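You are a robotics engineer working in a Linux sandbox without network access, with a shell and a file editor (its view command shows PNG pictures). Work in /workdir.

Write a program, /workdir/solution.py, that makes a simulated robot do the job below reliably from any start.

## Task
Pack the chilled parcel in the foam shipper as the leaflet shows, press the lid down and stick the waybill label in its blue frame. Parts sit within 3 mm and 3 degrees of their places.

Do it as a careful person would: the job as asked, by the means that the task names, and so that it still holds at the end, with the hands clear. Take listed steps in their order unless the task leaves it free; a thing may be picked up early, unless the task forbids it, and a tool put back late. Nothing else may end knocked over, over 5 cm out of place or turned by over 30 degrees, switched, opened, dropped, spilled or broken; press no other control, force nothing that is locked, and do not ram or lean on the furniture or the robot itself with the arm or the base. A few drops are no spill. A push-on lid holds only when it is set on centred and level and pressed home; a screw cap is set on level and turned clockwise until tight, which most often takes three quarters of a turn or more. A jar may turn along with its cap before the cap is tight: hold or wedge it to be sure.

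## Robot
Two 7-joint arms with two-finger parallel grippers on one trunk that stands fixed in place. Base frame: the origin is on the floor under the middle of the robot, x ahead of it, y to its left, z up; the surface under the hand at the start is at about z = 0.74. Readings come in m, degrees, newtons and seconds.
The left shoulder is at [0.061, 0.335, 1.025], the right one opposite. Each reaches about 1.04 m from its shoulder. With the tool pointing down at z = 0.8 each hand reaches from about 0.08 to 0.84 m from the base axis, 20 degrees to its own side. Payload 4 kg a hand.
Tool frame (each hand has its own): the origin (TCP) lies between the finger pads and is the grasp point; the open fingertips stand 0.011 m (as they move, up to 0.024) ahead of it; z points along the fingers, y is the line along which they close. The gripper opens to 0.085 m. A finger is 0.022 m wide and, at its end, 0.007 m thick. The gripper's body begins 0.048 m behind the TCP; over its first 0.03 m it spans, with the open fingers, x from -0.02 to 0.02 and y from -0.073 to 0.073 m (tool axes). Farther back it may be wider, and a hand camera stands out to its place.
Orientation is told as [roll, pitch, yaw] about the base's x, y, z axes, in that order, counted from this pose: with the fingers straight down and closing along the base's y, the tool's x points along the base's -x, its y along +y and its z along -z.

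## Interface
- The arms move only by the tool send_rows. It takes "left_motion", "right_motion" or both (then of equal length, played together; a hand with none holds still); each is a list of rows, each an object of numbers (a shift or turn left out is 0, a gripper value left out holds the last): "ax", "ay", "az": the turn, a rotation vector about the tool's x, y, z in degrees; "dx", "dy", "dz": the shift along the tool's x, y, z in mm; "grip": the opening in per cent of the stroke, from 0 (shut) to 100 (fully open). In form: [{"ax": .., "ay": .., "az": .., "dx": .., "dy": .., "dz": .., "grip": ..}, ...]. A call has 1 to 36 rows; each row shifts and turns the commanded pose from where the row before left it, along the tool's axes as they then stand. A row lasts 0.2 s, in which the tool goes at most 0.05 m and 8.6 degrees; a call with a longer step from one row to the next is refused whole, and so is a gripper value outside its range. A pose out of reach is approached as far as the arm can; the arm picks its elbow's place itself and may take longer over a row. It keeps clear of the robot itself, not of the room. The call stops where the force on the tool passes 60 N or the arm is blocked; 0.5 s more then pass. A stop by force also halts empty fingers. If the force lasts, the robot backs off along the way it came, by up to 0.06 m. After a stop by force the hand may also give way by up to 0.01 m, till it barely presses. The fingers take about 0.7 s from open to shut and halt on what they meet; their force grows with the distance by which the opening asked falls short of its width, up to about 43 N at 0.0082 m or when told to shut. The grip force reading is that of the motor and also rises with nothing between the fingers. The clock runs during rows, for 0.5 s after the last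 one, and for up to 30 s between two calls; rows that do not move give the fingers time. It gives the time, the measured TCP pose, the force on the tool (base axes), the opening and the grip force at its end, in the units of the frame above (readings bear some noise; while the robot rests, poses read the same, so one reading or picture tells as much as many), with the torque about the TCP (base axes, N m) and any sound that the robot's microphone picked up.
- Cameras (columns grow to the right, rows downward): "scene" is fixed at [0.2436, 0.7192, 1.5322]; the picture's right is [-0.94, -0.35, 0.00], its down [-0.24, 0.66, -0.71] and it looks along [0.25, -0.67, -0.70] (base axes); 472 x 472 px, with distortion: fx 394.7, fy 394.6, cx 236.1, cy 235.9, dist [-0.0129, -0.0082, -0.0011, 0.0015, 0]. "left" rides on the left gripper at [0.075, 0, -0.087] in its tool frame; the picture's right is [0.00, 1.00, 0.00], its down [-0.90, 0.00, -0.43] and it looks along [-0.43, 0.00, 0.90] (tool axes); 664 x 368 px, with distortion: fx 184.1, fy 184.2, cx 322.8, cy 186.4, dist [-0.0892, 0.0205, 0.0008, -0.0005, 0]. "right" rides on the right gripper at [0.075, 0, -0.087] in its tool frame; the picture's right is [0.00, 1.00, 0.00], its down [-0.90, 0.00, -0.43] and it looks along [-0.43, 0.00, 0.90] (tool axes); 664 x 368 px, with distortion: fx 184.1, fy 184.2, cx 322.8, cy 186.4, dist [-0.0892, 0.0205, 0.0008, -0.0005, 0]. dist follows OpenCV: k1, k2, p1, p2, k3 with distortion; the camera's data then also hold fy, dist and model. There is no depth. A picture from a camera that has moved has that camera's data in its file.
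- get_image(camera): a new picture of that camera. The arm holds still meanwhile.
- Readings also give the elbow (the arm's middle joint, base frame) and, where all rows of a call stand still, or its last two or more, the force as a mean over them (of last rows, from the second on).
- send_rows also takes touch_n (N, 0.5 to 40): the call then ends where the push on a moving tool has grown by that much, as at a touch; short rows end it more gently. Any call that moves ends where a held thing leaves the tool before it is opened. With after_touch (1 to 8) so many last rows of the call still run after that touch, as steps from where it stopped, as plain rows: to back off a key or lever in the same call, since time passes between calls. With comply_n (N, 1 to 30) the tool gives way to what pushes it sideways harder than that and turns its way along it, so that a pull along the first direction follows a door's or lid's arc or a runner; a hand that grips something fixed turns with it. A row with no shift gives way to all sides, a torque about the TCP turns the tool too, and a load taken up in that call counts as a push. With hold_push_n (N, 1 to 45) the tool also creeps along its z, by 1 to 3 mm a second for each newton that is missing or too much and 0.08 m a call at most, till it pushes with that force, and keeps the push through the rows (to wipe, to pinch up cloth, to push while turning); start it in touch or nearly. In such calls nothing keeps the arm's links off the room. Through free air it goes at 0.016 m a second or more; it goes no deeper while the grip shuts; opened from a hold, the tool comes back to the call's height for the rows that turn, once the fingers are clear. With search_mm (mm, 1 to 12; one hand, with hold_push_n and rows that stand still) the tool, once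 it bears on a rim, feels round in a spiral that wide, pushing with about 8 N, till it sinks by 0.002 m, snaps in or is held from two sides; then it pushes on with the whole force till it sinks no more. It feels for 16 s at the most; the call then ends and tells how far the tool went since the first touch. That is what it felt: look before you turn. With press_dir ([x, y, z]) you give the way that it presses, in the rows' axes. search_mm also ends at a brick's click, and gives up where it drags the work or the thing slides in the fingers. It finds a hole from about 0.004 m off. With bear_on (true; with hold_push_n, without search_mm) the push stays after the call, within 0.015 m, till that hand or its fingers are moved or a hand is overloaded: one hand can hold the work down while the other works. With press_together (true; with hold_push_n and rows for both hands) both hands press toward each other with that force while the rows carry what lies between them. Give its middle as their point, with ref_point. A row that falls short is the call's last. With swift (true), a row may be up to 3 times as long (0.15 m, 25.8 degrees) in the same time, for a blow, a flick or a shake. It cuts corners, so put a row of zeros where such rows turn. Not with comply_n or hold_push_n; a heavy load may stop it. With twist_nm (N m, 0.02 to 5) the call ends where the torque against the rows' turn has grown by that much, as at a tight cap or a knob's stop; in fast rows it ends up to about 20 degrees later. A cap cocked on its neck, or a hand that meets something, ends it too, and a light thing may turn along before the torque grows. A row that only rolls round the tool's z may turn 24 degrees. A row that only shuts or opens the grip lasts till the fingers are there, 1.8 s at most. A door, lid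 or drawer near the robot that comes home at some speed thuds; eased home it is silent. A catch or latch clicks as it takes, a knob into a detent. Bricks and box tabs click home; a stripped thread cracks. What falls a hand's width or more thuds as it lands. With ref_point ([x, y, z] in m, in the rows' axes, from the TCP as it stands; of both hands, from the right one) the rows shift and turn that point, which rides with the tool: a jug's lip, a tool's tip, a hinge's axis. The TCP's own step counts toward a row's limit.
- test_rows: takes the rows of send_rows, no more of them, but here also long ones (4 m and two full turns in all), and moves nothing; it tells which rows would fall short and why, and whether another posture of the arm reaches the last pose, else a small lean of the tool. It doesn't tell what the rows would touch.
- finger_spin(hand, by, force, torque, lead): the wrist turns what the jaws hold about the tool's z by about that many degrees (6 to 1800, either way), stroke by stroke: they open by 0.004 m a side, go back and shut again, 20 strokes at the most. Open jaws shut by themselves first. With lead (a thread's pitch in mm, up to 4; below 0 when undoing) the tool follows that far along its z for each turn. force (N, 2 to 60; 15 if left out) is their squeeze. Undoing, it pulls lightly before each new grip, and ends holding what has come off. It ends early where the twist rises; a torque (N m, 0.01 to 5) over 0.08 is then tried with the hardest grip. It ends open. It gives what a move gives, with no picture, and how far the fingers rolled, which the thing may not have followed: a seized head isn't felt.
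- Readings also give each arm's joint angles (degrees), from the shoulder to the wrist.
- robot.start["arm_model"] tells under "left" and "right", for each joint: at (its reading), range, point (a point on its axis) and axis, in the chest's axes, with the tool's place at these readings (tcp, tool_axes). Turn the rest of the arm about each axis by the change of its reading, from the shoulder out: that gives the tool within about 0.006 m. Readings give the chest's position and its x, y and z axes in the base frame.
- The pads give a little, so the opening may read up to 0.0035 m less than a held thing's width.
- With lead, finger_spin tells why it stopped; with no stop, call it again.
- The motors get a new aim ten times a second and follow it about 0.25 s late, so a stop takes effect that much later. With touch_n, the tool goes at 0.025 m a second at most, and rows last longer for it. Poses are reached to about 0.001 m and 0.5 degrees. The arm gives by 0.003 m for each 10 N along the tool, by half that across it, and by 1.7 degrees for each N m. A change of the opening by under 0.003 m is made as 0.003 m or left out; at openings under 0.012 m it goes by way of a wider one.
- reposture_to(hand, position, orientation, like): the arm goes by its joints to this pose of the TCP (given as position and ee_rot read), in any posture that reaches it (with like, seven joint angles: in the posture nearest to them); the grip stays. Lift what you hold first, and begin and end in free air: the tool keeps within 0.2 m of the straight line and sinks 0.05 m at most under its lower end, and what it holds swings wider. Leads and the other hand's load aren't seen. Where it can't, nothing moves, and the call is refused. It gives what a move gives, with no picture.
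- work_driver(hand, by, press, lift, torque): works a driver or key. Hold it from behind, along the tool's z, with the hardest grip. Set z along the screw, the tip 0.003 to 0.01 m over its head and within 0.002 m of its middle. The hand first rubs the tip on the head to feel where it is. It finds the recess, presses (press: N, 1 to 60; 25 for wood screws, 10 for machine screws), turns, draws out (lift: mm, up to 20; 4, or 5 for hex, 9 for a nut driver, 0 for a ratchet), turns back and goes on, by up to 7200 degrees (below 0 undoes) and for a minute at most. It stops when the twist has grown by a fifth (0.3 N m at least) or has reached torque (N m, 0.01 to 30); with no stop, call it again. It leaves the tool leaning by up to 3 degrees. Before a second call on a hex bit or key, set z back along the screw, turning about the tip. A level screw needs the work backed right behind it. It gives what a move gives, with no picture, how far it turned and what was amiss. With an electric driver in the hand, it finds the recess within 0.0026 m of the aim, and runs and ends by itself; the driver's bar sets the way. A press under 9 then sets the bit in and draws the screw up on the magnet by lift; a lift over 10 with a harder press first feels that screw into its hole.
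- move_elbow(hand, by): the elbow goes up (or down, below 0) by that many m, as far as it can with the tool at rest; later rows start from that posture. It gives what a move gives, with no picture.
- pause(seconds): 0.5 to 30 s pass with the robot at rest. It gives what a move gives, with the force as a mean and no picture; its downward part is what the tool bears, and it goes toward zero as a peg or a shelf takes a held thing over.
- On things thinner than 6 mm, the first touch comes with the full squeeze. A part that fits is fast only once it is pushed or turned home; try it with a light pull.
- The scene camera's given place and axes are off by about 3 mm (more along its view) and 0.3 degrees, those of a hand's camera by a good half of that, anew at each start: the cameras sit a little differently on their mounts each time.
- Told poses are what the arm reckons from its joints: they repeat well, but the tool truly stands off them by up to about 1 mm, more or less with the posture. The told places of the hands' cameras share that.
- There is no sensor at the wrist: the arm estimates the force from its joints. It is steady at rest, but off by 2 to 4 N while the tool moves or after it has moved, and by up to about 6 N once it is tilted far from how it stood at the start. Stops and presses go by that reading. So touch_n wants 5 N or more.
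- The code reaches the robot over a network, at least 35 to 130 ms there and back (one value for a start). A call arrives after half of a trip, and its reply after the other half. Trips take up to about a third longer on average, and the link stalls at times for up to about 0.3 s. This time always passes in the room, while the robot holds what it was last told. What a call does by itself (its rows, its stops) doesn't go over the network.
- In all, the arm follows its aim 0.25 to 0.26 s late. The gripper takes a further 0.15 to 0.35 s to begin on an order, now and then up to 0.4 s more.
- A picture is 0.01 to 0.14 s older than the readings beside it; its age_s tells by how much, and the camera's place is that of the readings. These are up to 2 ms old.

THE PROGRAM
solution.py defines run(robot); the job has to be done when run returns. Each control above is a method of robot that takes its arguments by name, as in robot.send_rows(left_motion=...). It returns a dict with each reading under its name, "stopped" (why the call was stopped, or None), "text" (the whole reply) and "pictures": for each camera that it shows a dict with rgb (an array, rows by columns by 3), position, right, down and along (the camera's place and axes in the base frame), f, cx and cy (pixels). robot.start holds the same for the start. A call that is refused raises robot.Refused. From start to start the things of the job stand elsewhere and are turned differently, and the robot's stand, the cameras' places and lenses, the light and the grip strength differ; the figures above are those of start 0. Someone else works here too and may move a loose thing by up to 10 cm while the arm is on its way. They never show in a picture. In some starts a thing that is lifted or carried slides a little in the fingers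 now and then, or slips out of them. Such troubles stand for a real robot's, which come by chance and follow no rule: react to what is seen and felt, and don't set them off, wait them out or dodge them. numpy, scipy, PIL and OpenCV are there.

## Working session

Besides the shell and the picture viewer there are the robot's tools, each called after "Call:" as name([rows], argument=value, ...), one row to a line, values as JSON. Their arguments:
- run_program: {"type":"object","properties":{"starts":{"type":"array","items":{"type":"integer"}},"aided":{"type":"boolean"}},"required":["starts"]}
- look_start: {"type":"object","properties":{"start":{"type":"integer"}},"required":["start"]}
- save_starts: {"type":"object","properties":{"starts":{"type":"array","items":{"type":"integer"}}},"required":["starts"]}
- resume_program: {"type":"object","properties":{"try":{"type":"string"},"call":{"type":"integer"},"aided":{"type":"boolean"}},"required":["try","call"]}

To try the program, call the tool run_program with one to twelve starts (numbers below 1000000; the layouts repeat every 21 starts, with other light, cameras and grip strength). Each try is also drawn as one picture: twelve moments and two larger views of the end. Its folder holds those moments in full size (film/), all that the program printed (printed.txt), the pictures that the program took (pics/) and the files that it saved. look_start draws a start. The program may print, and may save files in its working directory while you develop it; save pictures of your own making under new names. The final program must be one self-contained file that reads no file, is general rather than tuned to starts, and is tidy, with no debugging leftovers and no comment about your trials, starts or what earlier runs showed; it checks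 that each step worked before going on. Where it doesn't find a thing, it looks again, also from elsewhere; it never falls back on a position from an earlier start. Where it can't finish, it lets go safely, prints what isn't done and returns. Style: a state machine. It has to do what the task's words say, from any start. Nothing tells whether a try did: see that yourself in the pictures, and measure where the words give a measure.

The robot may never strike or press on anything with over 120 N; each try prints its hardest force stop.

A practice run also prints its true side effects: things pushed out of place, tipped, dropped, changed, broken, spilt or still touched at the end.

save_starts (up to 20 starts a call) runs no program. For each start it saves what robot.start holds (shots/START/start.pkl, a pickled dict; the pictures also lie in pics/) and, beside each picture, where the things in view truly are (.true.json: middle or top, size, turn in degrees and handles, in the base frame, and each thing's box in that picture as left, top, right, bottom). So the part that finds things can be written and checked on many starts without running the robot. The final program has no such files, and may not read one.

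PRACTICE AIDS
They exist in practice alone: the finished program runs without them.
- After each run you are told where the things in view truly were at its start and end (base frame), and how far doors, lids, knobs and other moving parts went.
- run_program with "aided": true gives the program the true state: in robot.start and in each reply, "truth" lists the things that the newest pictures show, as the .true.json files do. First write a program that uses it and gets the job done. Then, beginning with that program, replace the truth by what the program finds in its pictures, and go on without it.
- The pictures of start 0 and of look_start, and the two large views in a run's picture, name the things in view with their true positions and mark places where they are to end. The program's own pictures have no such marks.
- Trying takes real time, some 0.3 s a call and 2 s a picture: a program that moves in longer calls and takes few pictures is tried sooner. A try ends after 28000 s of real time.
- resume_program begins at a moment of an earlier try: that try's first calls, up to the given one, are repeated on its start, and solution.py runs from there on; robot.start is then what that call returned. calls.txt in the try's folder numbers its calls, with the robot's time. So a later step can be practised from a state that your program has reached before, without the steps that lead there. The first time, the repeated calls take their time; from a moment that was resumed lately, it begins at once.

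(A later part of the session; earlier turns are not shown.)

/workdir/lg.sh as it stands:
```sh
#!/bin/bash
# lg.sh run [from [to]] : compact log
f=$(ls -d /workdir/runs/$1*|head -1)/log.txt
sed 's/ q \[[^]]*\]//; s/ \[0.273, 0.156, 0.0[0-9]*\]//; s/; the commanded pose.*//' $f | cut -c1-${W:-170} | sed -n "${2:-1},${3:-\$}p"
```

Call:
run_program(starts=[42,43,44,45,46,47,48,49,50,51,52,53], aided=true)

```text
start 42: the program ran to its end; ended at 230 s after 182 calls; force stops 0; side effects: none; picture: runs/045_start42/film.png
truly, at the start (base frame, m): foam shipper middle [0.571, -0.093, 0.771], turned -91.0 degrees; long divider middle [0.763, -0.07, 0.767], turned -90.0 degrees; short divider middle [0.725, -0.07, 0.767], turned -90.0 degrees; short divider middle [0.687, -0.07, 0.767], turned -90.0 degrees; chilli sauce bottle middle [0.387, -0.196, 0.779], turned 24.0 degrees; honey bottle middle [0.439, -0.113, 0.779], turned 86.0 degrees; chilli sauce bottle middle [0.592, -0.333, 0.779], turned -156.0 degrees; chilli sauce bottle middle [0.525, -0.458, 0.779], turned -10.0 degrees; honey bottle middle [0.638, -0.455, 0.779], turned 58.0 degrees; chilli sauce bottle middle [0.37, -0.36, 0.779], turned 145.0 degrees; ice brick middle [0.799, 0.25, 0.774], turned 16.0 degrees; ice brick middle [0.568, 0.326, 0.774], turned -56.0 degrees; ice brick middle [0.423, 0.388, 0.774], turned -174.0 degrees; ice brick middle [0.88, 0.264, 0.774], turned 146.0 degrees; foam lid middle [0.575, 0.169, 0.777], turned -1.0 degrees; waybill label middle [0.731, -0.323, 0.815], turned -104.0 degrees
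truly, at the end (base frame, m): foam shipper middle [0.571, -0.093, 0.771], turned -90.0 degrees; long divider middle [0.628, 0.025, 0.804], turned 162.0 degrees; short divider middle [0.725, -0.07, 0.767], turned -90.0 degrees; short divider middle [0.687, -0.07, 0.767], turned -90.0 degrees; chilli sauce bottle middle [0.387, -0.196, 0.779], turned 24.0 degrees; honey bottle middle [0.439, -0.113, 0.779], turned 86.0 degrees; chilli sauce bottle middle [0.592, -0.333, 0.779], turned -156.0 degrees; chilli sauce bottle middle [0.525, -0.458, 0.779], turned -10.0 degrees; honey bottle middle [0.638, -0.455, 0.779], turned 58.0 degrees; chilli sauce bottle middle [0.37, -0.36, 0.779], turned 145.0 degrees; ice brick middle [0.799, 0.25, 0.774], turned 16.0 degrees; ice brick middle [0.568, 0.326, 0.774], turned -56.0 degrees; ice brick middle [0.423, 0.388, 0.774], turned -174.0 degrees; ice brick middle [0.88, 0.264, 0.774], turned 146.0 degrees; foam lid middle [0.575, 0.169, 0.777], turned -1.0 degrees; waybill label middle [0.731, -0.323, 0.815], turned -104.0 degrees
Not done: a long divider isn't in its place; a short divider isn't in its place; a short divider isn't in its place; a honey bottle isn't in its place

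start 43: the program ran to its end; ended at 631 s after 404 calls; force stops 0; side effects: none; picture: runs/045_start43/film.png
truly, at the start (base frame, m): foam shipper middle [0.441, -0.019, 0.771], turned 179.0 degrees; long divider middle [0.763, 0.03, 0.767], turned -90.0 degrees; short divider middle [0.725, 0.03, 0.767], turned -90.0 degrees; short divider middle [0.687, 0.03, 0.767], turned -90.0 degrees; chilli sauce bottle middle [0.439, -0.174, 0.779], turned -140.0 degrees; honey bottle middle [0.658, -0.117, 0.779], turned -2.0 degrees; chilli sauce bottle middle [0.584, -0.163, 0.779], turned -13.0 degrees; chilli sauce bottle middle [0.767, -0.371, 0.779], turned -164.0 degrees; honey bottle middle [0.44, -0.34, 0.779], turned -113.0 degrees; chilli sauce bottle middle [0.528, -0.249, 0.779], turned -150.0 degrees; ice brick middle [0.665, 0.395, 0.774], turned -122.0 degrees; ice brick middle [0.877, 0.392, 0.774], turned -53.0 degrees; ice brick middle [0.593, 0.279, 0.774], turned -31.0 degrees; ice brick middle [0.49, 0.157, 0.774], turned -156.0 degrees; foam lid middle [0.399, 0.346, 0.777], turned 25.0 degrees; waybill label middle [0.716, -0.232, 0.815], turned -94.0 degrees
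truly, at the end (base frame, m): foam shipper middle [0.442, -0.018, 0.771], turned 179.0 degrees; foam lid middle [0.442, -0.017, 0.831], turned -1.0 degrees; waybill label middle [0.446, -0.017, 0.85], turned -91.0 degrees; platen roller middle [0.495, -0.52, 0.755], turned -90.0 degrees; print head middle [0.555, -0.5, 0.765], turned -90.0 degrees; roll cover middle [0.66, -0.495, 0.785], turned -90.0 degrees; post cap middle [0.355, 0.639, 0.747], turned -90.0 degrees; code plate middle [0.475, 0.67, 0.763], turned -90.0 degrees; shelf divider middle [0.59, 0.642, 0.768], turned -90.0 degrees; shelf divider middle [0.59, 0.682, 0.768], turned -90.0 degrees; shelf divider middle [0.59, 0.722, 0.768], turned -90.0 degrees; printer body middle [0.605, -0.723, 0.775], turned -90.0 degrees; shelf divider middle [0.59, 0.762, 0.768], turned -90.0 degrees
Not done: a waybill label isn't in its place

start 44: the program ran to its end; ended at 550 s after 388 calls; force stops 0; side effects: none; picture: runs/045_start44/film.png
truly, at the start (base frame, m): foam shipper middle [0.561, 0.026, 0.771], turned -87.0 degrees; long divider middle [0.763, 0.03, 0.767], turned -90.0 degrees; short divider middle [0.725, 0.03, 0.767], turned -90.0 degrees; short divider middle [0.687, 0.03, 0.767], turned -90.0 degrees; chilli sauce bottle middle [0.422, 0.01, 0.779], turned -167.0 degrees; honey bottle middle [0.737, -0.107, 0.779], turned 84.0 degrees; chilli sauce bottle middle [0.339, -0.149, 0.779], turned -109.0 degrees; chilli sauce bottle middle [0.596, -0.3, 0.779], turned 48.0 degrees; honey bottle middle [0.382, -0.304, 0.779], turned 31.0 degrees; chilli sauce bottle middle [0.56, -0.178, 0.779], turned 51.0 degrees; ice brick middle [0.282, 0.392, 0.774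], turned 115.0 degrees; ice brick middle [0.372, 0.167, 0.774], turned -54.0 degrees; ice brick middle [0.621, 0.412, 0.774], turned -106.0 degrees; ice brick middle [0.832, 0.371, 0.774], turned 43.0 degrees; foam lid middle [0.639, 0.281, 0.777], turned 0.0 degrees; waybill label middle [0.739, -0.231, 0.815], turned -89.0 degrees
truly, at the end (base frame, m): foam shipper middle [0.561, 0.026, 0.771], turned -87.0 degrees; long divider middle [0.561, 0.026, 0.777], turned -87.0 degrees; short divider middle [0.559, 0.056, 0.777], turned 3.0 degrees; short divider middle [0.563, -0.004, 0.777], turned 4.0 degrees; chilli sauce bottle middle [0.595, -0.034, 0.794], turned -163.0 degrees; honey bottle middle [0.592, 0.028, 0.794], turned 90.0 degrees; chilli sauce bottle middle [0.588, 0.088, 0.794], turned -108.0 degrees; chilli sauce bottle middle [0.528, 0.085, 0.794], turned 46.0 degrees; honey bottle middle [0.531, 0.025, 0.794], turned 4.0 degrees; chilli sauce bottle middle [0.534, -0.035, 0.794], turned 25.0 degrees; ice brick middle [0.586, 0.135, 0.789], turned 93.0 degrees; ice brick middle [0.393, 0.13, 0.749], turned 151.0 degrees; ice brick middle [0.597, -0.078, 0.789], turned -87.0 degrees; ice brick middle [0.537, -0.084, 0.789], turned 93.0 degrees; foam lid middle [0.639, 0.281, 0.777], turned 0.0 degrees; waybill label middle [0.739, -0.231, 0.815], turned -89.0 degrees
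Not done: a ice brick isn't in its place; a lid isn't in its place; a waybill label isn't in its place; the lid isn't pressed down; the waybill label

start 45: the program ran to its end; ended at 615 s after 391 calls; force stops 0; side effects: none; picture: runs/045_start45/film.png
truly, at the start (base frame, m): foam shipper middle [0.484, 0.077, 0.771], turned 4.0 degrees; long divider middle [0.763, 0.03, 0.767], turned -90.0 degrees; short divider middle [0.725, 0.03, 0.767], turned -90.0 degrees; short divider middle [0.687, 0.03, 0.767], turned -90.0 degrees; chilli sauce bottle middle [0.618, -0.098, 0.779], turned -72.0 degrees; honey bottle middle [0.698, -0.354, 0.779], turned -131.0 degrees; chilli sauce bottle middle [0.566, -0.194, 0.779], turned -36.0 degrees; chilli sauce bottle middle [0.453, -0.356, 0.779], turned 163.0 degrees; honey bottle middle [0.716, -0.128, 0.779], turned 111.0 degrees; chilli sauce bottle middle [0.425, -0.178, 0.779], turned 45.0 degrees; ice brick middle [0.335, 0.349, 0.774], turned 142.0 degrees; ice brick middle [0.623, 0.437, 0.774], turned -33.0 degrees; ice brick middle [0.378, 0.236, 0.774], turned 121.0 degrees; ice brick middle [0.857, 0.391, 0.774], turned -126.0 degrees; foam lid middle [0.588, 0.27, 0.777], turned -2.0 degrees; waybill label middle [0.718, -0.24, 0.815], turned -90.0 degrees
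truly, at the end (base frame, m): foam shipper middle [0.488, 0.078, 0.771], turned 4.0 degrees; foam lid middle [0.488, 0.079, 0.831], turned 4.0 degrees; waybill label middle [0.488, 0.079, 0.85], turned -86.0 degrees; platen roller middle [0.495, -0.52, 0.755], turned -90.0 degrees; print head middle [0.555, -0.5, 0.765], turned -90.0 degrees; roll cover middle [0.66, -0.495, 0.785], turned -90.0 degrees; post cap middle [0.355, 0.639, 0.747], turned -90.0 degrees; shelf divider middle [0.59, 0.642, 0.768], turned -90.0 degrees; shelf divider middle [0.59, 0.682, 0.768], turned -90.0 degrees; shelf divider middle [0.59, 0.722, 0.768], turned -90.0 degrees; printer body middle [0.605, -0.723, 0.775], turned -90.0 degrees
The parcel is packed, shut and labelled.

start 46: the program ran to its end; ended at 604 s after 485 calls; force stops 0; side effects: none; picture: runs/045_start46/film.png
truly, at the start (base frame, m): foam shipper middle [0.556, 0.034, 0.771], turned -90.0 degrees; long divider middle [0.763, 0.03, 0.767], turned -90.0 degrees; short divider middle [0.725, 0.03, 0.767], turned -90.0 degrees; short divider middle [0.687, 0.03, 0.767], turned -90.0 degrees; chilli sauce bottle middle [0.476, -0.171, 0.779], turned 139.0 degrees; honey bottle middle [0.595, -0.167, 0.779], turned -62.0 degrees; chilli sauce bottle middle [0.764, -0.368, 0.779], turned 108.0 degrees; chilli sauce bottle middle [0.347, -0.011, 0.779], turned 45.0 degrees; honey bottle middle [0.388, -0.228, 0.779], turned 58.0 degrees; chilli sauce bottle middle [0.668, -0.373, 0.779], turned 86.0 degrees; ice brick middle [0.417, 0.197, 0.774], turned 110.0 degrees; ice brick middle [0.564, 0.443, 0.774], turned -126.0 degrees; ice brick middle [0.451, 0.461, 0.774], turned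 117.0 degrees; ice brick middle [0.699, 0.431, 0.774], turned 29.0 degrees; foam lid middle [0.633, 0.271, 0.777], turned -1.0 degrees; waybill label middle [0.737, -0.217, 0.815], turned -88.0 degrees
truly, at the end (base frame, m): foam shipper middle [0.557, 0.034, 0.771], turned -90.0 degrees; long divider middle [0.557, 0.034, 0.777], turned -90.0 degrees; short divider middle [0.557, 0.064, 0.777], turned 0.0 degrees; short divider middle [0.558, 0.004, 0.777], turned 0.0 degrees; chilli sauce bottle middle [0.527, -0.026, 0.794], turned 114.0 degrees; honey bottle middle [0.589, 0.033, 0.794], turned -94.0 degrees; chilli sauce bottle middle [0.528, 0.094, 0.794], turned 168.0 degrees; chilli sauce bottle middle [0.588, -0.026, 0.794], turned 46.0 degrees; honey bottle middle [0.527, 0.034, 0.794], turned 29.0 degrees; chilli sauce bottle middle [0.588, 0.094, 0.794], turned 87.0 degrees; ice brick middle [0.424, 0.267, 0.749], turned 24.0 degrees; ice brick middle [0.411, 0.52, 0.749], turned -86.0 degrees; ice brick middle [0.393, 0.457, 0.749], turned -117.0 degrees; ice brick middle [0.589, -0.075, 0.789], turned 90.0 degrees; foam lid middle [0.647, 0.273, 0.777], turned 1.0 degrees; waybill label middle [0.737, -0.217, 0.815], turned -88.0 degrees
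Not done: a ice brick isn't in its place; a ice brick isn't in its place; a ice brick isn't in its place; a lid isn't in its place; a waybill label is

start 47: the program ran to its end; ended at 630 s after 392 calls; force stops 0; side effects: none; picture: runs/045_start47/film.png
truly, at the start (base frame, m): foam shipper middle [0.539, -0.027, 0.771], turned -95.0 degrees; long divider middle [0.763, -0.02, 0.767], turned -90.0 degrees; short divider middle [0.725, -0.02, 0.767], turned -90.0 degrees; short divider middle [0.687, -0.02, 0.767], turned -90.0 degrees; chilli sauce bottle middle [0.53, -0.254, 0.779], turned -171.0 degrees; honey bottle middle [0.381, -0.045, 0.779], turned 51.0 degrees; chilli sauce bottle middle [0.696, -0.179, 0.779], turned 72.0 degrees; chilli sauce bottle middle [0.419, -0.22, 0.779], turned 85.0 degrees; honey bottle middle [0.475, -0.345, 0.779], turned -64.0 degrees; chilli sauce bottle middle [0.572, -0.337, 0.779], turned 145.0 degrees; ice brick middle [0.566, 0.359, 0.774], turned -4.0 degrees; ice brick middle [0.518, 0.388, 0.774], turned 166.0 degrees; ice brick middle [0.797, 0.378, 0.774], turned -60.0 degrees; ice brick middle [0.663, 0.412, 0.774], turned -3.0 degrees; foam lid middle [0.594, 0.226, 0.777], turned 2.0 degrees; waybill label middle [0.711, -0.316, 0.815], turned -105.0 degrees
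truly, at the end (base frame, m): foam shipper middle [0.542, -0.026, 0.771], turned -95.0 degrees; foam lid middle [0.541, -0.026, 0.831], turned -95.0 degrees; waybill label middle [0.541, -0.028, 0.85], turned -5.0 degrees; platen roller middle [0.495, -0.57, 0.755], turned -90.0 degrees; print head middle [0.555, -0.55, 0.765], turned -90.0 degrees; post cap middle [0.355, 0.589, 0.747], turned -90.0 degrees; shelf divider middle [0.59, 0.592, 0.768], turned -90.0 degrees; roll cover middle [0.66, -0.545, 0.785], turned -90.0 degrees; shelf divider middle [0.59, 0.632, 0.768], turned -90.0 degrees; label feeder middle [0.728, -0.32, 0.777], turned -105.0 degrees
The parcel is packed, shut and labelled.

start 48: the program ran to its end; ended at 594 s after 386 calls; force stops 0; side effects: none; picture: runs/045_start48/film.png
truly, at the start (base frame, m): foam shipper middle [0.619, -0.153, 0.771], turned -87.0 degrees; long divider middle [0.813, -0.12, 0.767], turned -90.0 degrees; short divider middle [0.775, -0.12, 0.767], turned -90.0 degrees; short divider middle [0.737, -0.12, 0.767], turned -90.0 degrees; chilli sauce bottle middle [0.399, -0.287, 0.779], turned 169.0 degrees; honey bottle middle [0.464, -0.171, 0.779], turned -19.0 degrees; chilli sauce bottle middle [0.658, -0.412, 0.779], turned 99.0 degrees; chilli sauce bottle middle [0.543, -0.43, 0.779], turned -73.0 degrees; honey bottle middle [0.828, -0.491, 0.779], turned -152.0 degrees; chilli sauce bottle middle [0.361, -0.428, 0.779], turned -17.0 degrees; ice brick middle [0.866, 0.241, 0.774], turned -117.0 degrees; ice brick middle [0.67, 0.291, 0.774], turned -37.0 degrees; ice brick middle [0.743, 0.261, 0.774], turned -73.0 degrees; ice brick middle [0.472, 0.239, 0.774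], turned 10.0 degrees; foam lid middle [0.675, 0.131, 0.777], turned 0.0 degrees; waybill label middle [0.777, -0.366, 0.815], turned -84.0 degrees
truly, at the end (base frame, m): foam shipper middle [0.623, -0.152, 0.771], turned -87.0 degrees; foam lid middle [0.624, -0.152, 0.831], turned -87.0 degrees; waybill label middle [0.624, -0.153, 0.85], turned 3.0 degrees; post cap middle [0.405, 0.489, 0.747], turned -90.0 degrees; code plate middle [0.525, 0.52, 0.763], turned -90.0 degrees; post cap middle [0.405, 0.545, 0.747], turned -90.0 degrees; post cap middle [0.405, 0.601, 0.747], turned -90.0 degrees; code plate middle [0.525, 0.624, 0.763], turned -90.0 degrees; shelf divider middle [0.64, 0.492, 0.768], turned -90.0 degrees; shelf divider middle [0.64, 0.532, 0.768], turned -90.0 degrees; shelf divider middle [0.64, 0.572, 0.768], turned -90.0 degrees; platen roller middle [0.544, -0.67, 0.755], turned -90.0 degrees; shelf divider middle [0.64, 0.612, 0.768], turned -90.0 degrees; print head middle [0.605, -0.65, 0.765], turned -90.0 degrees; shelf divider middle [0.64, 0.652, 0.768], turned -90.0 degrees; roll cover middle [0.71, -0.645, 0.785], turned -90.0 degrees
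The parcel is packed, shut and labelled.

start 49: the program ran to its end; ended at 602 s after 393 calls; force stops 0; side effects: none; picture: runs/045_start49/film.png
truly, at the start (base frame, m): foam shipper middle [0.536, -0.128, 0.771], turned -89.0 degrees; long divider middle [0.763, -0.12, 0.767], turned -90.0 degrees; short divider middle [0.725, -0.12, 0.767], turned -90.0 degrees; short divider middle [0.687, -0.12, 0.767], turned -90.0 degrees; chilli sauce bottle middle [0.388, 0.008, 0.779], turned 46.0 degrees; honey bottle middle [0.343, -0.44, 0.779], turned -149.0 degrees; chilli sauce bottle middle [0.482, -0.318, 0.779], turned -102.0 degrees; chilli sauce bottle middle [0.647, -0.418, 0.779], turned -79.0 degrees; honey bottle middle [0.368, -0.267, 0.779], turned 52.0 degrees; chilli sauce bottle middle [0.542, -0.509, 0.779], turned -150.0 degrees; ice brick middle [0.797, 0.209, 0.774], turned -171.0 degrees; ice brick middle [0.439, 0.265, 0.774], turned -72.0 degrees; ice brick middle [0.735, 0.259, 0.774], turned -137.0 degrees; ice brick middle [0.58, 0.32, 0.774], turned 55.0 degrees; foam lid middle [0.606, 0.12, 0.777], turned 5.0 degrees; waybill label middle [0.782, -0.389, 0.815], turned -88.0 degrees
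truly, at the end (base frame, m): foam shipper middle [0.54, -0.125, 0.771], turned -89.0 degrees; foam lid middle [0.541, -0.125, 0.831], turned -89.0 degrees; waybill label middle [0.542, -0.126, 0.85], turned 1.0 degrees; post cap middle [0.355, 0.489, 0.747], turned -90.0 degrees; post cap middle [0.355, 0.545, 0.747], turned -90.0 degrees; post cap middle [0.355, 0.601, 0.747], turned -90.0 degrees; print head middle [0.555, -0.65, 0.765], turned -90.0 degrees; platen roller middle [0.495, -0.67, 0.755], turned -90.0 degrees; roll cover middle [0.66, -0.645, 0.785], turned -90.0 degrees
The parcel is packed, shut and labelled.

start 50: the program ran to its end; ended at 669 s after 415 calls; force stops 0; side effects: none; picture: runs/045_start50/film.png
truly, at the start (base frame, m): foam shipper middle [0.396, -0.175, 0.771], turned -155.0 degrees; long divider middle [0.763, -0.17, 0.767], turned -90.0 degrees; short divider middle [0.725, -0.17, 0.767], turned -90.0 degrees; short divider middle [0.687, -0.17, 0.767], turned -90.0 degrees; chilli sauce bottle middle [0.652, -0.31, 0.779], turned 106.0 degrees; honey bottle middle [0.629, -0.234, 0.779], turned 3.0 degrees; chilli sauce bottle middle [0.623, -0.573, 0.779], turned 5.0 degrees; chilli sauce bottle middle [0.275, -0.512, 0.779], turned -51.0 degrees; honey bottle middle [0.479, -0.366, 0.779], turned 171.0 degrees; chilli sauce bottle middle [0.558, -0.474, 0.779], turned -10.0 degrees; ice brick middle [0.526, 0.278, 0.774], turned 143.0 degrees; ice brick middle [0.311, 0.149, 0.774], turned 74.0 degrees; ice brick middle [0.706, 0.259, 0.774], turned -171.0 degrees; ice brick middle [0.582, 0.198, 0.774], turned -81.0 degrees; foam lid middle [0.608, 0.068, 0.777], turned -4.0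 degrees; waybill label middle [0.705, -0.433, 0.815], turned -122.0 degrees
truly, at the end (base frame, m): foam shipper middle [0.399, -0.172, 0.771], turned -155.0 degrees; foam lid middle [0.399, -0.172, 0.831], turned -155.0 degrees; waybill label middle [0.4, -0.172, 0.85], turned 115.0 degrees; code plate middle [0.475, 0.47, 0.763], turned -90.0 degrees; post cap middle [0.355, 0.439, 0.747], turned -90.0 degrees; post cap middle [0.355, 0.495, 0.747], turned -90.0 degrees; code plate middle [0.475, 0.574, 0.763], turned -90.0 degrees; post cap middle [0.355, 0.551, 0.747], turned -90.0 degrees; shelf divider middle [0.59, 0.442, 0.768], turned -90.0 degrees; shelf divider middle [0.59, 0.482, 0.768], turned -90.0 degrees; shelf divider middle [0.59, 0.522, 0.768], turned -90.0 degrees; shelf divider middle [0.59, 0.562, 0.768], turned -90.0 degrees; shelf divider middle [0.59, 0.602, 0.768], turned -90.0 degrees; print head middle [0.555, -0.7, 0.765], turned -90.0 degrees; platen roller middle [0.494, -0.72, 0.755], turned -90.0 degrees; label feeder middle [0.72, -0.443, 0.777], turned -122.0 degrees
The parcel is packed, shut and labelled.

start 51: the program ran to its end; ended at 596 s after 391 calls; force stops 0; side effects: none; picture: runs/045_start51/film.png
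truly, at the start (base frame, m): foam shipper middle [0.397, -0.002, 0.771], turned 4.0 degrees; long divider middle [0.763, -0.02, 0.767], turned -90.0 degrees; short divider middle [0.725, -0.02, 0.767], turned -90.0 degrees; short divider middle [0.687, -0.02, 0.767], turned -90.0 degrees; chilli sauce bottle middle [0.34, -0.158, 0.779], turned 86.0 degrees; honey bottle middle [0.607, -0.15, 0.779], turned -146.0 degrees; chilli sauce bottle middle [0.609, -0.4, 0.779], turned -125.0 degrees; chilli sauce bottle middle [0.46, -0.381, 0.779], turned -177.0 degrees; honey bottle middle [0.512, -0.234, 0.779], turned 153.0 degrees; chilli sauce bottle middle [0.459, -0.143, 0.779], turned -68.0 degrees; ice brick middle [0.385, 0.226, 0.774], turned 61.0 degrees; ice brick middle [0.713, 0.382, 0.774], turned -1.0 degrees; ice brick middle [0.646, 0.362, 0.774], turned -121.0 degrees; ice brick middle [0.848, 0.337, 0.774], turned -26.0 degrees; foam lid middle [0.603, 0.227, 0.777], turned -8.0 degrees; waybill label middle [0.731, -0.292, 0.815], turned -89.0 degrees
truly, at the end (base frame, m): foam shipper middle [0.4, -0.001, 0.771], turned 4.0 degrees; foam lid middle [0.4, 0.0, 0.831], turned 4.0 degrees; waybill label middle [0.396, -0.001, 0.85], turned 93.0 degrees; platen roller middle [0.495, -0.57, 0.755], turned -90.0 degrees; print head middle [0.555, -0.55, 0.765], turned -90.0 degrees; post cap middle [0.355, 0.589, 0.747], turned -90.0 degrees; shelf divider middle [0.59, 0.592, 0.768], turned -90.0 degrees; post cap middle [0.355, 0.645, 0.747], turned -90.0 degrees; roll cover middle [0.66, -0.545, 0.785], turned -90.0 degrees; shelf divider middle [0.59, 0.632, 0.768], turned -90.0 degrees; label feeder middle [0.749, -0.292, 0.777], turned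 -89.0 degrees
Not done: a waybill label isn't in its place

start 52: the program ran to its end; ended at 218 s after 173 calls; force stops 0; side effects: none; picture: runs/045_start52/film.png
truly, at the start (base frame, m): foam shipper middle [0.421, -0.077, 0.771], turned 6.0 degrees; long divider middle [0.763, -0.07, 0.767], turned -90.0 degrees; short divider middle [0.725, -0.07, 0.767], turned -90.0 degrees; short divider middle [0.687, -0.07, 0.767], turned -90.0 degrees; chilli sauce bottle middle [0.604, -0.312, 0.779], turned 128.0 degrees; honey bottle middle [0.357, -0.409, 0.779], turned 121.0 degrees; chilli sauce bottle middle [0.427, -0.305, 0.779], turned 159.0 degrees; chilli sauce bottle middle [0.733, -0.433, 0.779], turned 6.0 degrees; honey bottle middle [0.553, -0.475, 0.779], turned -26.0 degrees; chilli sauce bottle middle [0.623, -0.088, 0.779], turned 74.0 degrees; ice brick middle [0.731, 0.309, 0.774], turned -114.0 degrees; ice brick middle [0.405, 0.085, 0.774], turned -119.0 degrees; ice brick middle [0.884, 0.272, 0.774], turned -55.0 degrees; ice brick middle [0.542, 0.303, 0.774], turned -142.0 degrees; foam lid middle [0.622, 0.157, 0.777], turned 4.0 degrees; waybill label middle [0.74, -0.308, 0.815], turned -92.0 degrees
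truly, at the end (base frame, m): foam shipper middle [0.421, -0.077, 0.771], turned 6.0 degrees; long divider middle [0.745, -0.069, 0.762], turned -90.0 degrees; short divider middle [0.722, -0.07, 0.767], turned -90.0 degrees; short divider middle [0.687, -0.07, 0.767], turned -90.0 degrees; chilli sauce bottle middle [0.604, -0.312, 0.779], turned 128.0 degrees; honey bottle middle [0.357, -0.409, 0.779], turned 121.0 degrees; chilli sauce bottle middle [0.427, -0.305, 0.779], turned 159.0 degrees; chilli sauce bottle middle [0.733, -0.433, 0.779], turned 6.0 degrees; honey bottle middle [0.553, -0.475, 0.779], turned -26.0 degrees; chilli sauce bottle middle [0.623, -0.088, 0.779], turned 74.0 degrees; ice brick middle [0.731, 0.309, 0.774], turned -114.0 degrees; ice brick middle [0.405, 0.085, 0.774], turned -119.0 degrees; ice brick middle [0.884, 0.272, 0.774], turned -55.0 degrees; ice brick middle [0.542, 0.303, 0.774], turned -142.0 degrees; foam lid middle [0.622, 0.157, 0.777], turned 4.0 degrees; waybill label middle [0.74, -0.308, 0.815], turned -92.0 degrees
Not done: a long divider isn't in its place; a short divider isn't in its place; a short divider isn't in its place; a honey bottle isn't in its place

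start 53: the program ran to its end; ended at 594 s after 387 calls; force stops 0; side effects: cold label is still touched; picture: runs/045_start53/film.png
truly, at the start (base frame, m): foam shipper middle [0.581, -0.056, 0.771], turned -87.0 degrees; long divider middle [0.763, -0.07, 0.767], turned -90.0 degrees; short divider middle [0.725, -0.07, 0.767], turned -90.0 degrees; short divider middle [0.687, -0.07, 0.767], turned -90.0 degrees; chilli sauce bottle middle [0.449, -0.336, 0.779], turned 9.0 degrees; honey bottle middle [0.386, -0.065, 0.779], turned 14.0 degrees; chilli sauce bottle middle [0.618, -0.266, 0.779], turned -134.0 degrees; chilli sauce bottle middle [0.558, -0.406, 0.779], turned 14.0 degrees; honey bottle middle [0.471, -0.467, 0.779], turned 118.0 degrees; chilli sauce bottle middle [0.371, -0.156, 0.779], turned 121.0 degrees; ice brick middle [0.428, 0.215, 0.774], turned 25.0 degrees; ice brick middle [0.703, 0.355, 0.774], turned 165.0 degrees; ice brick middle [0.454, 0.335, 0.774], turned 35.0 degrees; ice brick middle [0.589, 0.305, 0.774], turned -77.0 degrees; foam lid middle [0.636, 0.184, 0.777], turned -1.0 degrees; waybill label middle [0.768, -0.368, 0.815], turned -66.0 degrees
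truly, at the end (base frame, m): foam shipper middle [0.586, -0.049, 0.771], turned -87.0 degrees; foam lid middle [0.585, -0.05, 0.831], turned -87.0 degrees; waybill label middle [0.429, -0.486, 0.984], turned -52.0 degrees; post cap middle [0.355, 0.539, 0.747], turned -90.0 degrees; post cap middle [0.355, 0.595, 0.747], turned -90.0 degrees; print head middle [0.555, -0.6, 0.765], turned -90.0 degrees; platen roller middle [0.495, -0.62, 0.755], turned -90.0 degrees; post cap middle [0.355, 0.651, 0.747], turned -90.0 degrees; roll cover middle [0.66, -0.595, 0.785], turned -90.0 degrees
Not done: a waybill label isn't in its place
```

```bash
cd /workdir/dev && python3 ev2.py 045 | cut -c1-220; python3 ev3.py 045
```

```text
045_start42 t ['229.6'] parts 0  ang 0 lid ([-262.0, 4.0, -54.0], 0) label ([164.6, -489.2], -13.0) pull None repos 0
      ! the long divider doesn't go in
      ! the left arm was stopped on its way
      ! the fingers missed the long divider
045_start43 t ['630.9'] parts 13 worst 2.3 [-2.3, -0.3, 0.0] chill ang 0.0 lid ([0.0, -1.0, -0.0], 0) label ([4.0, 0.1], 0.0) pull None repos 0
      ! the short divider doesn't go in
045_start44 t ['549.6'] parts 12 worst 1.8 [-1.8, 0.5, 0.0] ice b ang 1.0000000000000142 lid ([-250.6, 91.2, -54.0], 0) label ([100.0, -512.0], 1.0) pull None repos 0
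      ! the right arm was stopped on its way
      ! the right arm was stopped on its way
      ! the ice brick isn't where it was
045_start45 t ['615.1'] parts 13 worst 1.6 [1.2, 1.0, 0.0] chill ang 1.4210854715202004e-14 lid ([0.1, 1.0, -0.0], 0) label ([0.0, 0.0], 0.0) pull None repos 0
045_start46 t ['604.4'] parts 10 worst 2.5 [1.5, 2.0, 0.0] ice b ang 0.0 lid ([-239.0, 90.0, -54.0], 0) label ([81.4, -491.5], 1.0) pull None repos 2
      ! the left arm was stopped on its way
      ! reposture_to was refused: it found no way there; nothing moved
      ! reposture_to was refused: it found no way there; nothing moved
      ! reposture_to was refused: it found no way there; nothing moved
      ! reposture_to was refused: it found no way there; nothing moved
      ! reposture_to was refused: it found no way there; nothing moved
      ! reposture_to was refused: it found no way there; nothing moved
      ! reposture_to was refused: it found no way there; nothing moved
      ! reposture_to was refused: it found no way there; nothing moved
      ! reposture_to was refused: it found no way there; nothing moved
      ! reposture_to was refused: it found no way there; nothing moved
      ! reposture_to was refused: it found no way there; nothing moved
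      ! reposture_to was refused: it found no way there; nothing moved
      ! reposture_to was refused: it found no way there; nothing moved
      ! reposture_to was refused: it found no way there; nothing moved
      ! the ice brick has slipped out
      ! the ice brick isn't in its place
      ! the ice brick isn't where it was
045_start47 t ['629.7'] parts 13 worst 1.8 [0.3, 1.8, 0.0] ice b ang 1.4210854715202004e-14 lid ([0.1, -1.0, -0.0], 0) label ([2.0, 0.2], 0.0) pull None repos 0
045_start48 t ['594.3'] parts 13 worst 2.0 [1.0, -1.7, 0.0] ice b ang 1.0 lid ([0.1, 1.0, -0.0], 0) label ([1.0, -0.1], 0.0) pull None repos 0
045_start49 t ['602.2'] parts 13 worst 2.2 [0.3, 2.1, 0.0] chill ang 2.842170943040401e-14 lid ([0.0, 1.0, -0.0], 0) label ([1.0, 1.0], 0.0) pull None repos 0
045_start50 t ['668.5'] parts 13 worst 2.4 [0.1, 2.4, 0.0] ice b ang 1.0 lid ([0.0, 0.0, -0.0], 0) label ([-0.9, 0.4], 0.0) pull None repos 0
      ! the ice brick doesn't go in
      ! the ice brick doesn't go in
045_start51 t ['596.5'] parts 13 worst 2.3 [0.1, 2.3, 0.0] chill ang 1.4210854715202004e-14 lid ([0.1, 1.0, -0.0], 0) label ([-4.1, -0.7], -1.0) pull None repos 0
045_start52 t ['218.2'] parts 0  ang 0 lid ([224.4, 211.7, -54.0], 0) label ([85.3, -472.1], -6.0) pull None repos 0
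      ! the right arm was stopped on its way
      ! the long divider isn't where it was
      ! the long divider isn't where it was
045_start53 t ['594.2'] parts 13 worst 1.7 [-0.0, -1.7, 0.0] ice b ang 1.4210854715202004e-14 lid ([0.9, -1.1, -0.0], 0) label ([52.5, -30.8], 0.0) pull None repos 0
045_start42 2 long divi slid [-4.1, 0.2, 18.9] t1; long divi MOVED [-125.9, 96.0, 37.0] t90
045_start43 14 honey bot MOVED [61.1, 2.1, 0.0] t0
045_start44 14 chilli sa OUT in carry z0.9376; ice brick OUT in carry z0.9286; ice brick MOVED [-13.7, 8.1, -25.0] t90
045_start45 14 
045_start46 14 ice brick OUT in carry z0.9299; ice brick slid [-0.3, 0.3, 3.9] t0; ice brick OUT in carry z0.9794; ice brick MOVED [-58.5, -5.1, -25.0] t90
045_start47 14 
045_start48 14 ice brick slid [-2.0, 0.4, 5.0] t0
045_start49 14 
045_start50 14 short div slid [-0.2, 0.4, 2.5] t3; honey bot slid [0.7, 0.8, 8.2] t0; ice brick slid [-6.6, -2.1, 15.4] t11
045_start51 14 ice brick slid [-0.5, 0.2, 3.9] t0
045_start52 1 long divi OUT in carry z0.894; long divi MOVED [-8.7, -0.4, -5.0] t73; long divi MOVED [-8.5, -0.4, -5.0] t73
045_start53 14 
```

```bash
cd /workdir && for s in 42 52; do echo "--- $s"; W=230 ./lg.sh 045_start$s | awk '/== approach/{f=1} f' | head -34; done
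```

```text
--- 42
== approach #41 t51.6 long divider right pitch 12 lean 6 depth 30 cost 9
  #43 t60.0 send_ l n14 [0.4194, 0.4499, 1.0186] F [0.4, 0.4, -0.2] w 0.0852 0.1 
  #45 t63.9 send_ r n16 [0.7576, -0.0712, 0.8351] F [1.3, -0.5, 0.2] w 0.0204 0.0 
  #46 t64.8 send_ r n2 [0.7578, -0.0722, 0.8324] F [-0.1, 0.7, 1.8] w 0.0204 0.0 
  #47 pic right | true-believed base [0.9, 0.4, 0.0] yaw 0.3 tilt 0 | shipper [0.4, 0.8] -0.3
     fit[locate] share 0.95 n84 shift [0.5, -0.3, 0.0] turn 0.0
== take #47 t64.8 
  #48 t65.9 send_ r n2 [0.7583, -0.0721, 0.8194] F [0.8, -1.1, 0.4] w 0.0204 0.0 
  #49 t68.2 send_ r n9 [0.7578, -0.0722, 0.7836] F [1.9, 0.6, 0.5] w 0.0204 0.0 
  #50 t69.2 send_ r n2 [0.7585, -0.0724, 0.7854] F [1.8, 0.0, 1.4] w 0.0204 0.0 
  #51 t70.5 send_ r n1 [0.7587, -0.0724, 0.7856] F [2.0, -0.3, 1.5] w 0.0031 26.6 
  #52 t71.9 send_ r n4 [0.7561, -0.0724, 0.8052] F [0.9, -0.3, 0.1] w 0.0031 26.0 
== carry #52 t71.9 
  #54 t74.3 send_ r n9 [0.5696, -0.096, 0.8936] F [0.4, -0.6, 0.1] w 0.0029 25.9 
  #55 pic right | true-believed tool [-4.1, 0.2, 18.9] yaw -0.5 tilt 1 | shipper [0.4, 0.8] -0.3
     fit[sight_shipper] share 1.00 n161 shift [-0.1, 0.1, 0.0] turn 0.1
== insert #55 t74.3 
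  #56 t77.2 send_ r n11 [0.5694, -0.096, 0.847] F [0.9, 0.7, 0.6] w 0.0029 26.4 
  #57 t78.1 send_ r n2 [0.5709, -0.0956, 0.8475] F [0.3, -0.8, 1.3] w 0.0029 26.2 
  #58 t81.2 send_ r n23 [0.571, -0.0956, 0.8137] F [1.4, -0.6, 1.0] w 0.0029 25.9 stopped in row 13 (right hand): the force on the tool changed by as much as was asked
!! setback the long divider doesn't go in
== recover #58 t81.2 
  #59 t83.4 send_ r n8 [0.5712, -0.096, 0.8951] F [0.7, 0.4, -0.8] w 0.0029 25.7 
  #60 t84.3 send_ l n2 [0.4196, 0.4502, 1.0187] F [1.4, 0.7, 0.3] w 0.0852 0.2 
== retry #60 t84.3 
== show_divider #60 t84.3 
  #62 t88.0 send_ r n15 [0.6192, 0.0005, 0.9296] F [0.5, -0.7, -0.3] w 0.0029 25.7 
  #64 t93.0 send_ l n22 [0.664, 0.1642, 0.9293] F [-0.7, 2.6, 0.3] w 0.0852 0.0 
  #65 pic left | true-believed tool [-5.0, -0.2, 23.0] yaw 0.2 tilt 0 | shipper [0.4, 0.7] 0.8
     fit[note_slide] share 0.62 n141 shift [-5.6, 0.2, 22.0] turn 0.0
     fit[note_slide] share 0.62 n141 shift [-5.6, 0.2, 22.0] turn 0.0
     fit[note_slide] share 0.71 n140 shift [-5.3, 0.3, 22.5] turn 0.9
     fit[note_slide] share 0.71 n140 shift [-5.3, 0.3, 22.6] turn 0.9
== carry #65 t93.0 
--- 52
== approach #40 t48.5 long divider right pitch 12 lean 3 depth 30 cost 9
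  #42 t56.9 send_ l n14 [0.4201, 0.4499, 1.0195] F [-2.3, -1.4, -0.1] w 0.0853 0.0 
  #44 t61.1 send_ r n16 [0.7583, -0.0709, 0.8327] F [-0.1, -0.6, 0.4] w 0.0197 0.1 
  #45 pic right | true-believed base [2.2, -1.1, 0.0] yaw -0.1 tilt 0 | shipper [1.8, -0.7] -0.3
     fit[locate] share 0.89 n84 shift [1.5, -0.8, 0.0] turn 0.0
== take #45 t61.1 
  #46 t62.3 send_ r n2 [0.76, -0.0721, 0.8205] F [0.6, -0.3, 0.1] w 0.0197 0.1 
  #47 t64.7 send_ r n9 [0.7596, -0.0716, 0.7851] F [0.0, -1.1, 0.4] w 0.0197 0.0 
  #48 t65.9 send_ r n1 [0.7604, -0.0716, 0.785] F [1.4, -1.6, 0.4] w 0.0027 21.3 
  #49 t67.4 send_ r n4 [0.7582, -0.0713, 0.8041] F [-0.9, -1.4, 0.4] w 0.0027 21.4 
== carry #49 t67.4 
  #51 t69.0 send_ r n16 [0.7518, -0.0723, 0.894] F [-0.1, -1.5, 0.0] w 0.0 20.8 stopped in row 5 (right hand): the held thing left the tool
!! setback the right arm was stopped on its way
== recover #51 t69.0 
  #52 t70.0 send_ r n2 [0.7518, -0.072, 0.8955] F [0.0, -1.3, -0.6] w 0.0 21.2 
  #53 t71.0 send_ l n2 [0.4202, 0.4496, 1.0194] F [-2.4, -1.3, -0.1] w 0.0853 0.2 
== retry #53 t71.0 
== seek #53 t71.0 
  #55 t73.5 send_ r n5 [0.7129, -0.1784, 1.0003] F [0.5, -2.0, 0.8] w 0.0853 0.0 
     truth long divider [0.745, -0.069, 0.762] yaw -90.0 tilt 73 [0.754, 0.77] [0.179, 0.003, 0.044]
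  #56 pic right | true-believed base [-17.2, 0.7, -5.0] yaw -0.1 tilt 73 | shipper [1.8, -0.7] -0.3
  #58 t77.7 send_ r n13 [0.654, -0.0198, 0.9997] F [-1.7, -0.3, -0.4] w 0.0853 0.2 
     truth long divider [0.745, -0.069, 0.762] yaw -90.0 tilt 73 [0.754, 0.77] [0.179, 0.003, 0.044]
  #59 pic right | true-believed base [-17.2, 0.7, -5.0] yaw -0.1 tilt 73 | shipper [1.8, -0.7] -0.3
     fit[locate] share 0.26 n188 shift [-1.6, 0.0, 0.0] turn 1.2
== choose #59 t77.7 
== survey #59 t77.7 
  #61 t81.1 send_ r n12 [0.4196, -0.4501, 1.021] F [-0.1, -0.1, 0.4] w 0.0853 0.0 
  #63 t84.5 send_ l n13 [0.4707, 0.4895, 1.0289] F [-2.4, -0.7, -1.4] w 0.0853 0.1 
  #64 pic left | label-lid [85.2, -472.1, 38.0] yaw -6.0 tilt 0 z [0.815, 0.816] lid tilt 0 | lid true-believed [1.0, 0.2, 0.0]
  #66 t86.7 send_ l n7 [0.4706, 0.2495, 1.0298] F [-2.5, 1.4, -2.2] w 0.0853 0.1 
  #67 pic left | label-lid [85.2, -472.1, 38.0] yaw -6.0 tilt 0 z [0.815, 0.816] lid tilt 0 | lid true-believed [1.0, 0.2, 0.0]
  #69 t90.2 send_ l n13 [0.4907, 0.1097, 1.03] F [-1.5, 0.9, -3.2] w 0.0853 0.1 
  #70 pic left | label-lid [85.2, -472.1, 38.0] yaw -6.0 tilt 0 z [0.815, 0.816] lid tilt 0 | lid true-believed [1.0, 0.2, 0.0]
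```

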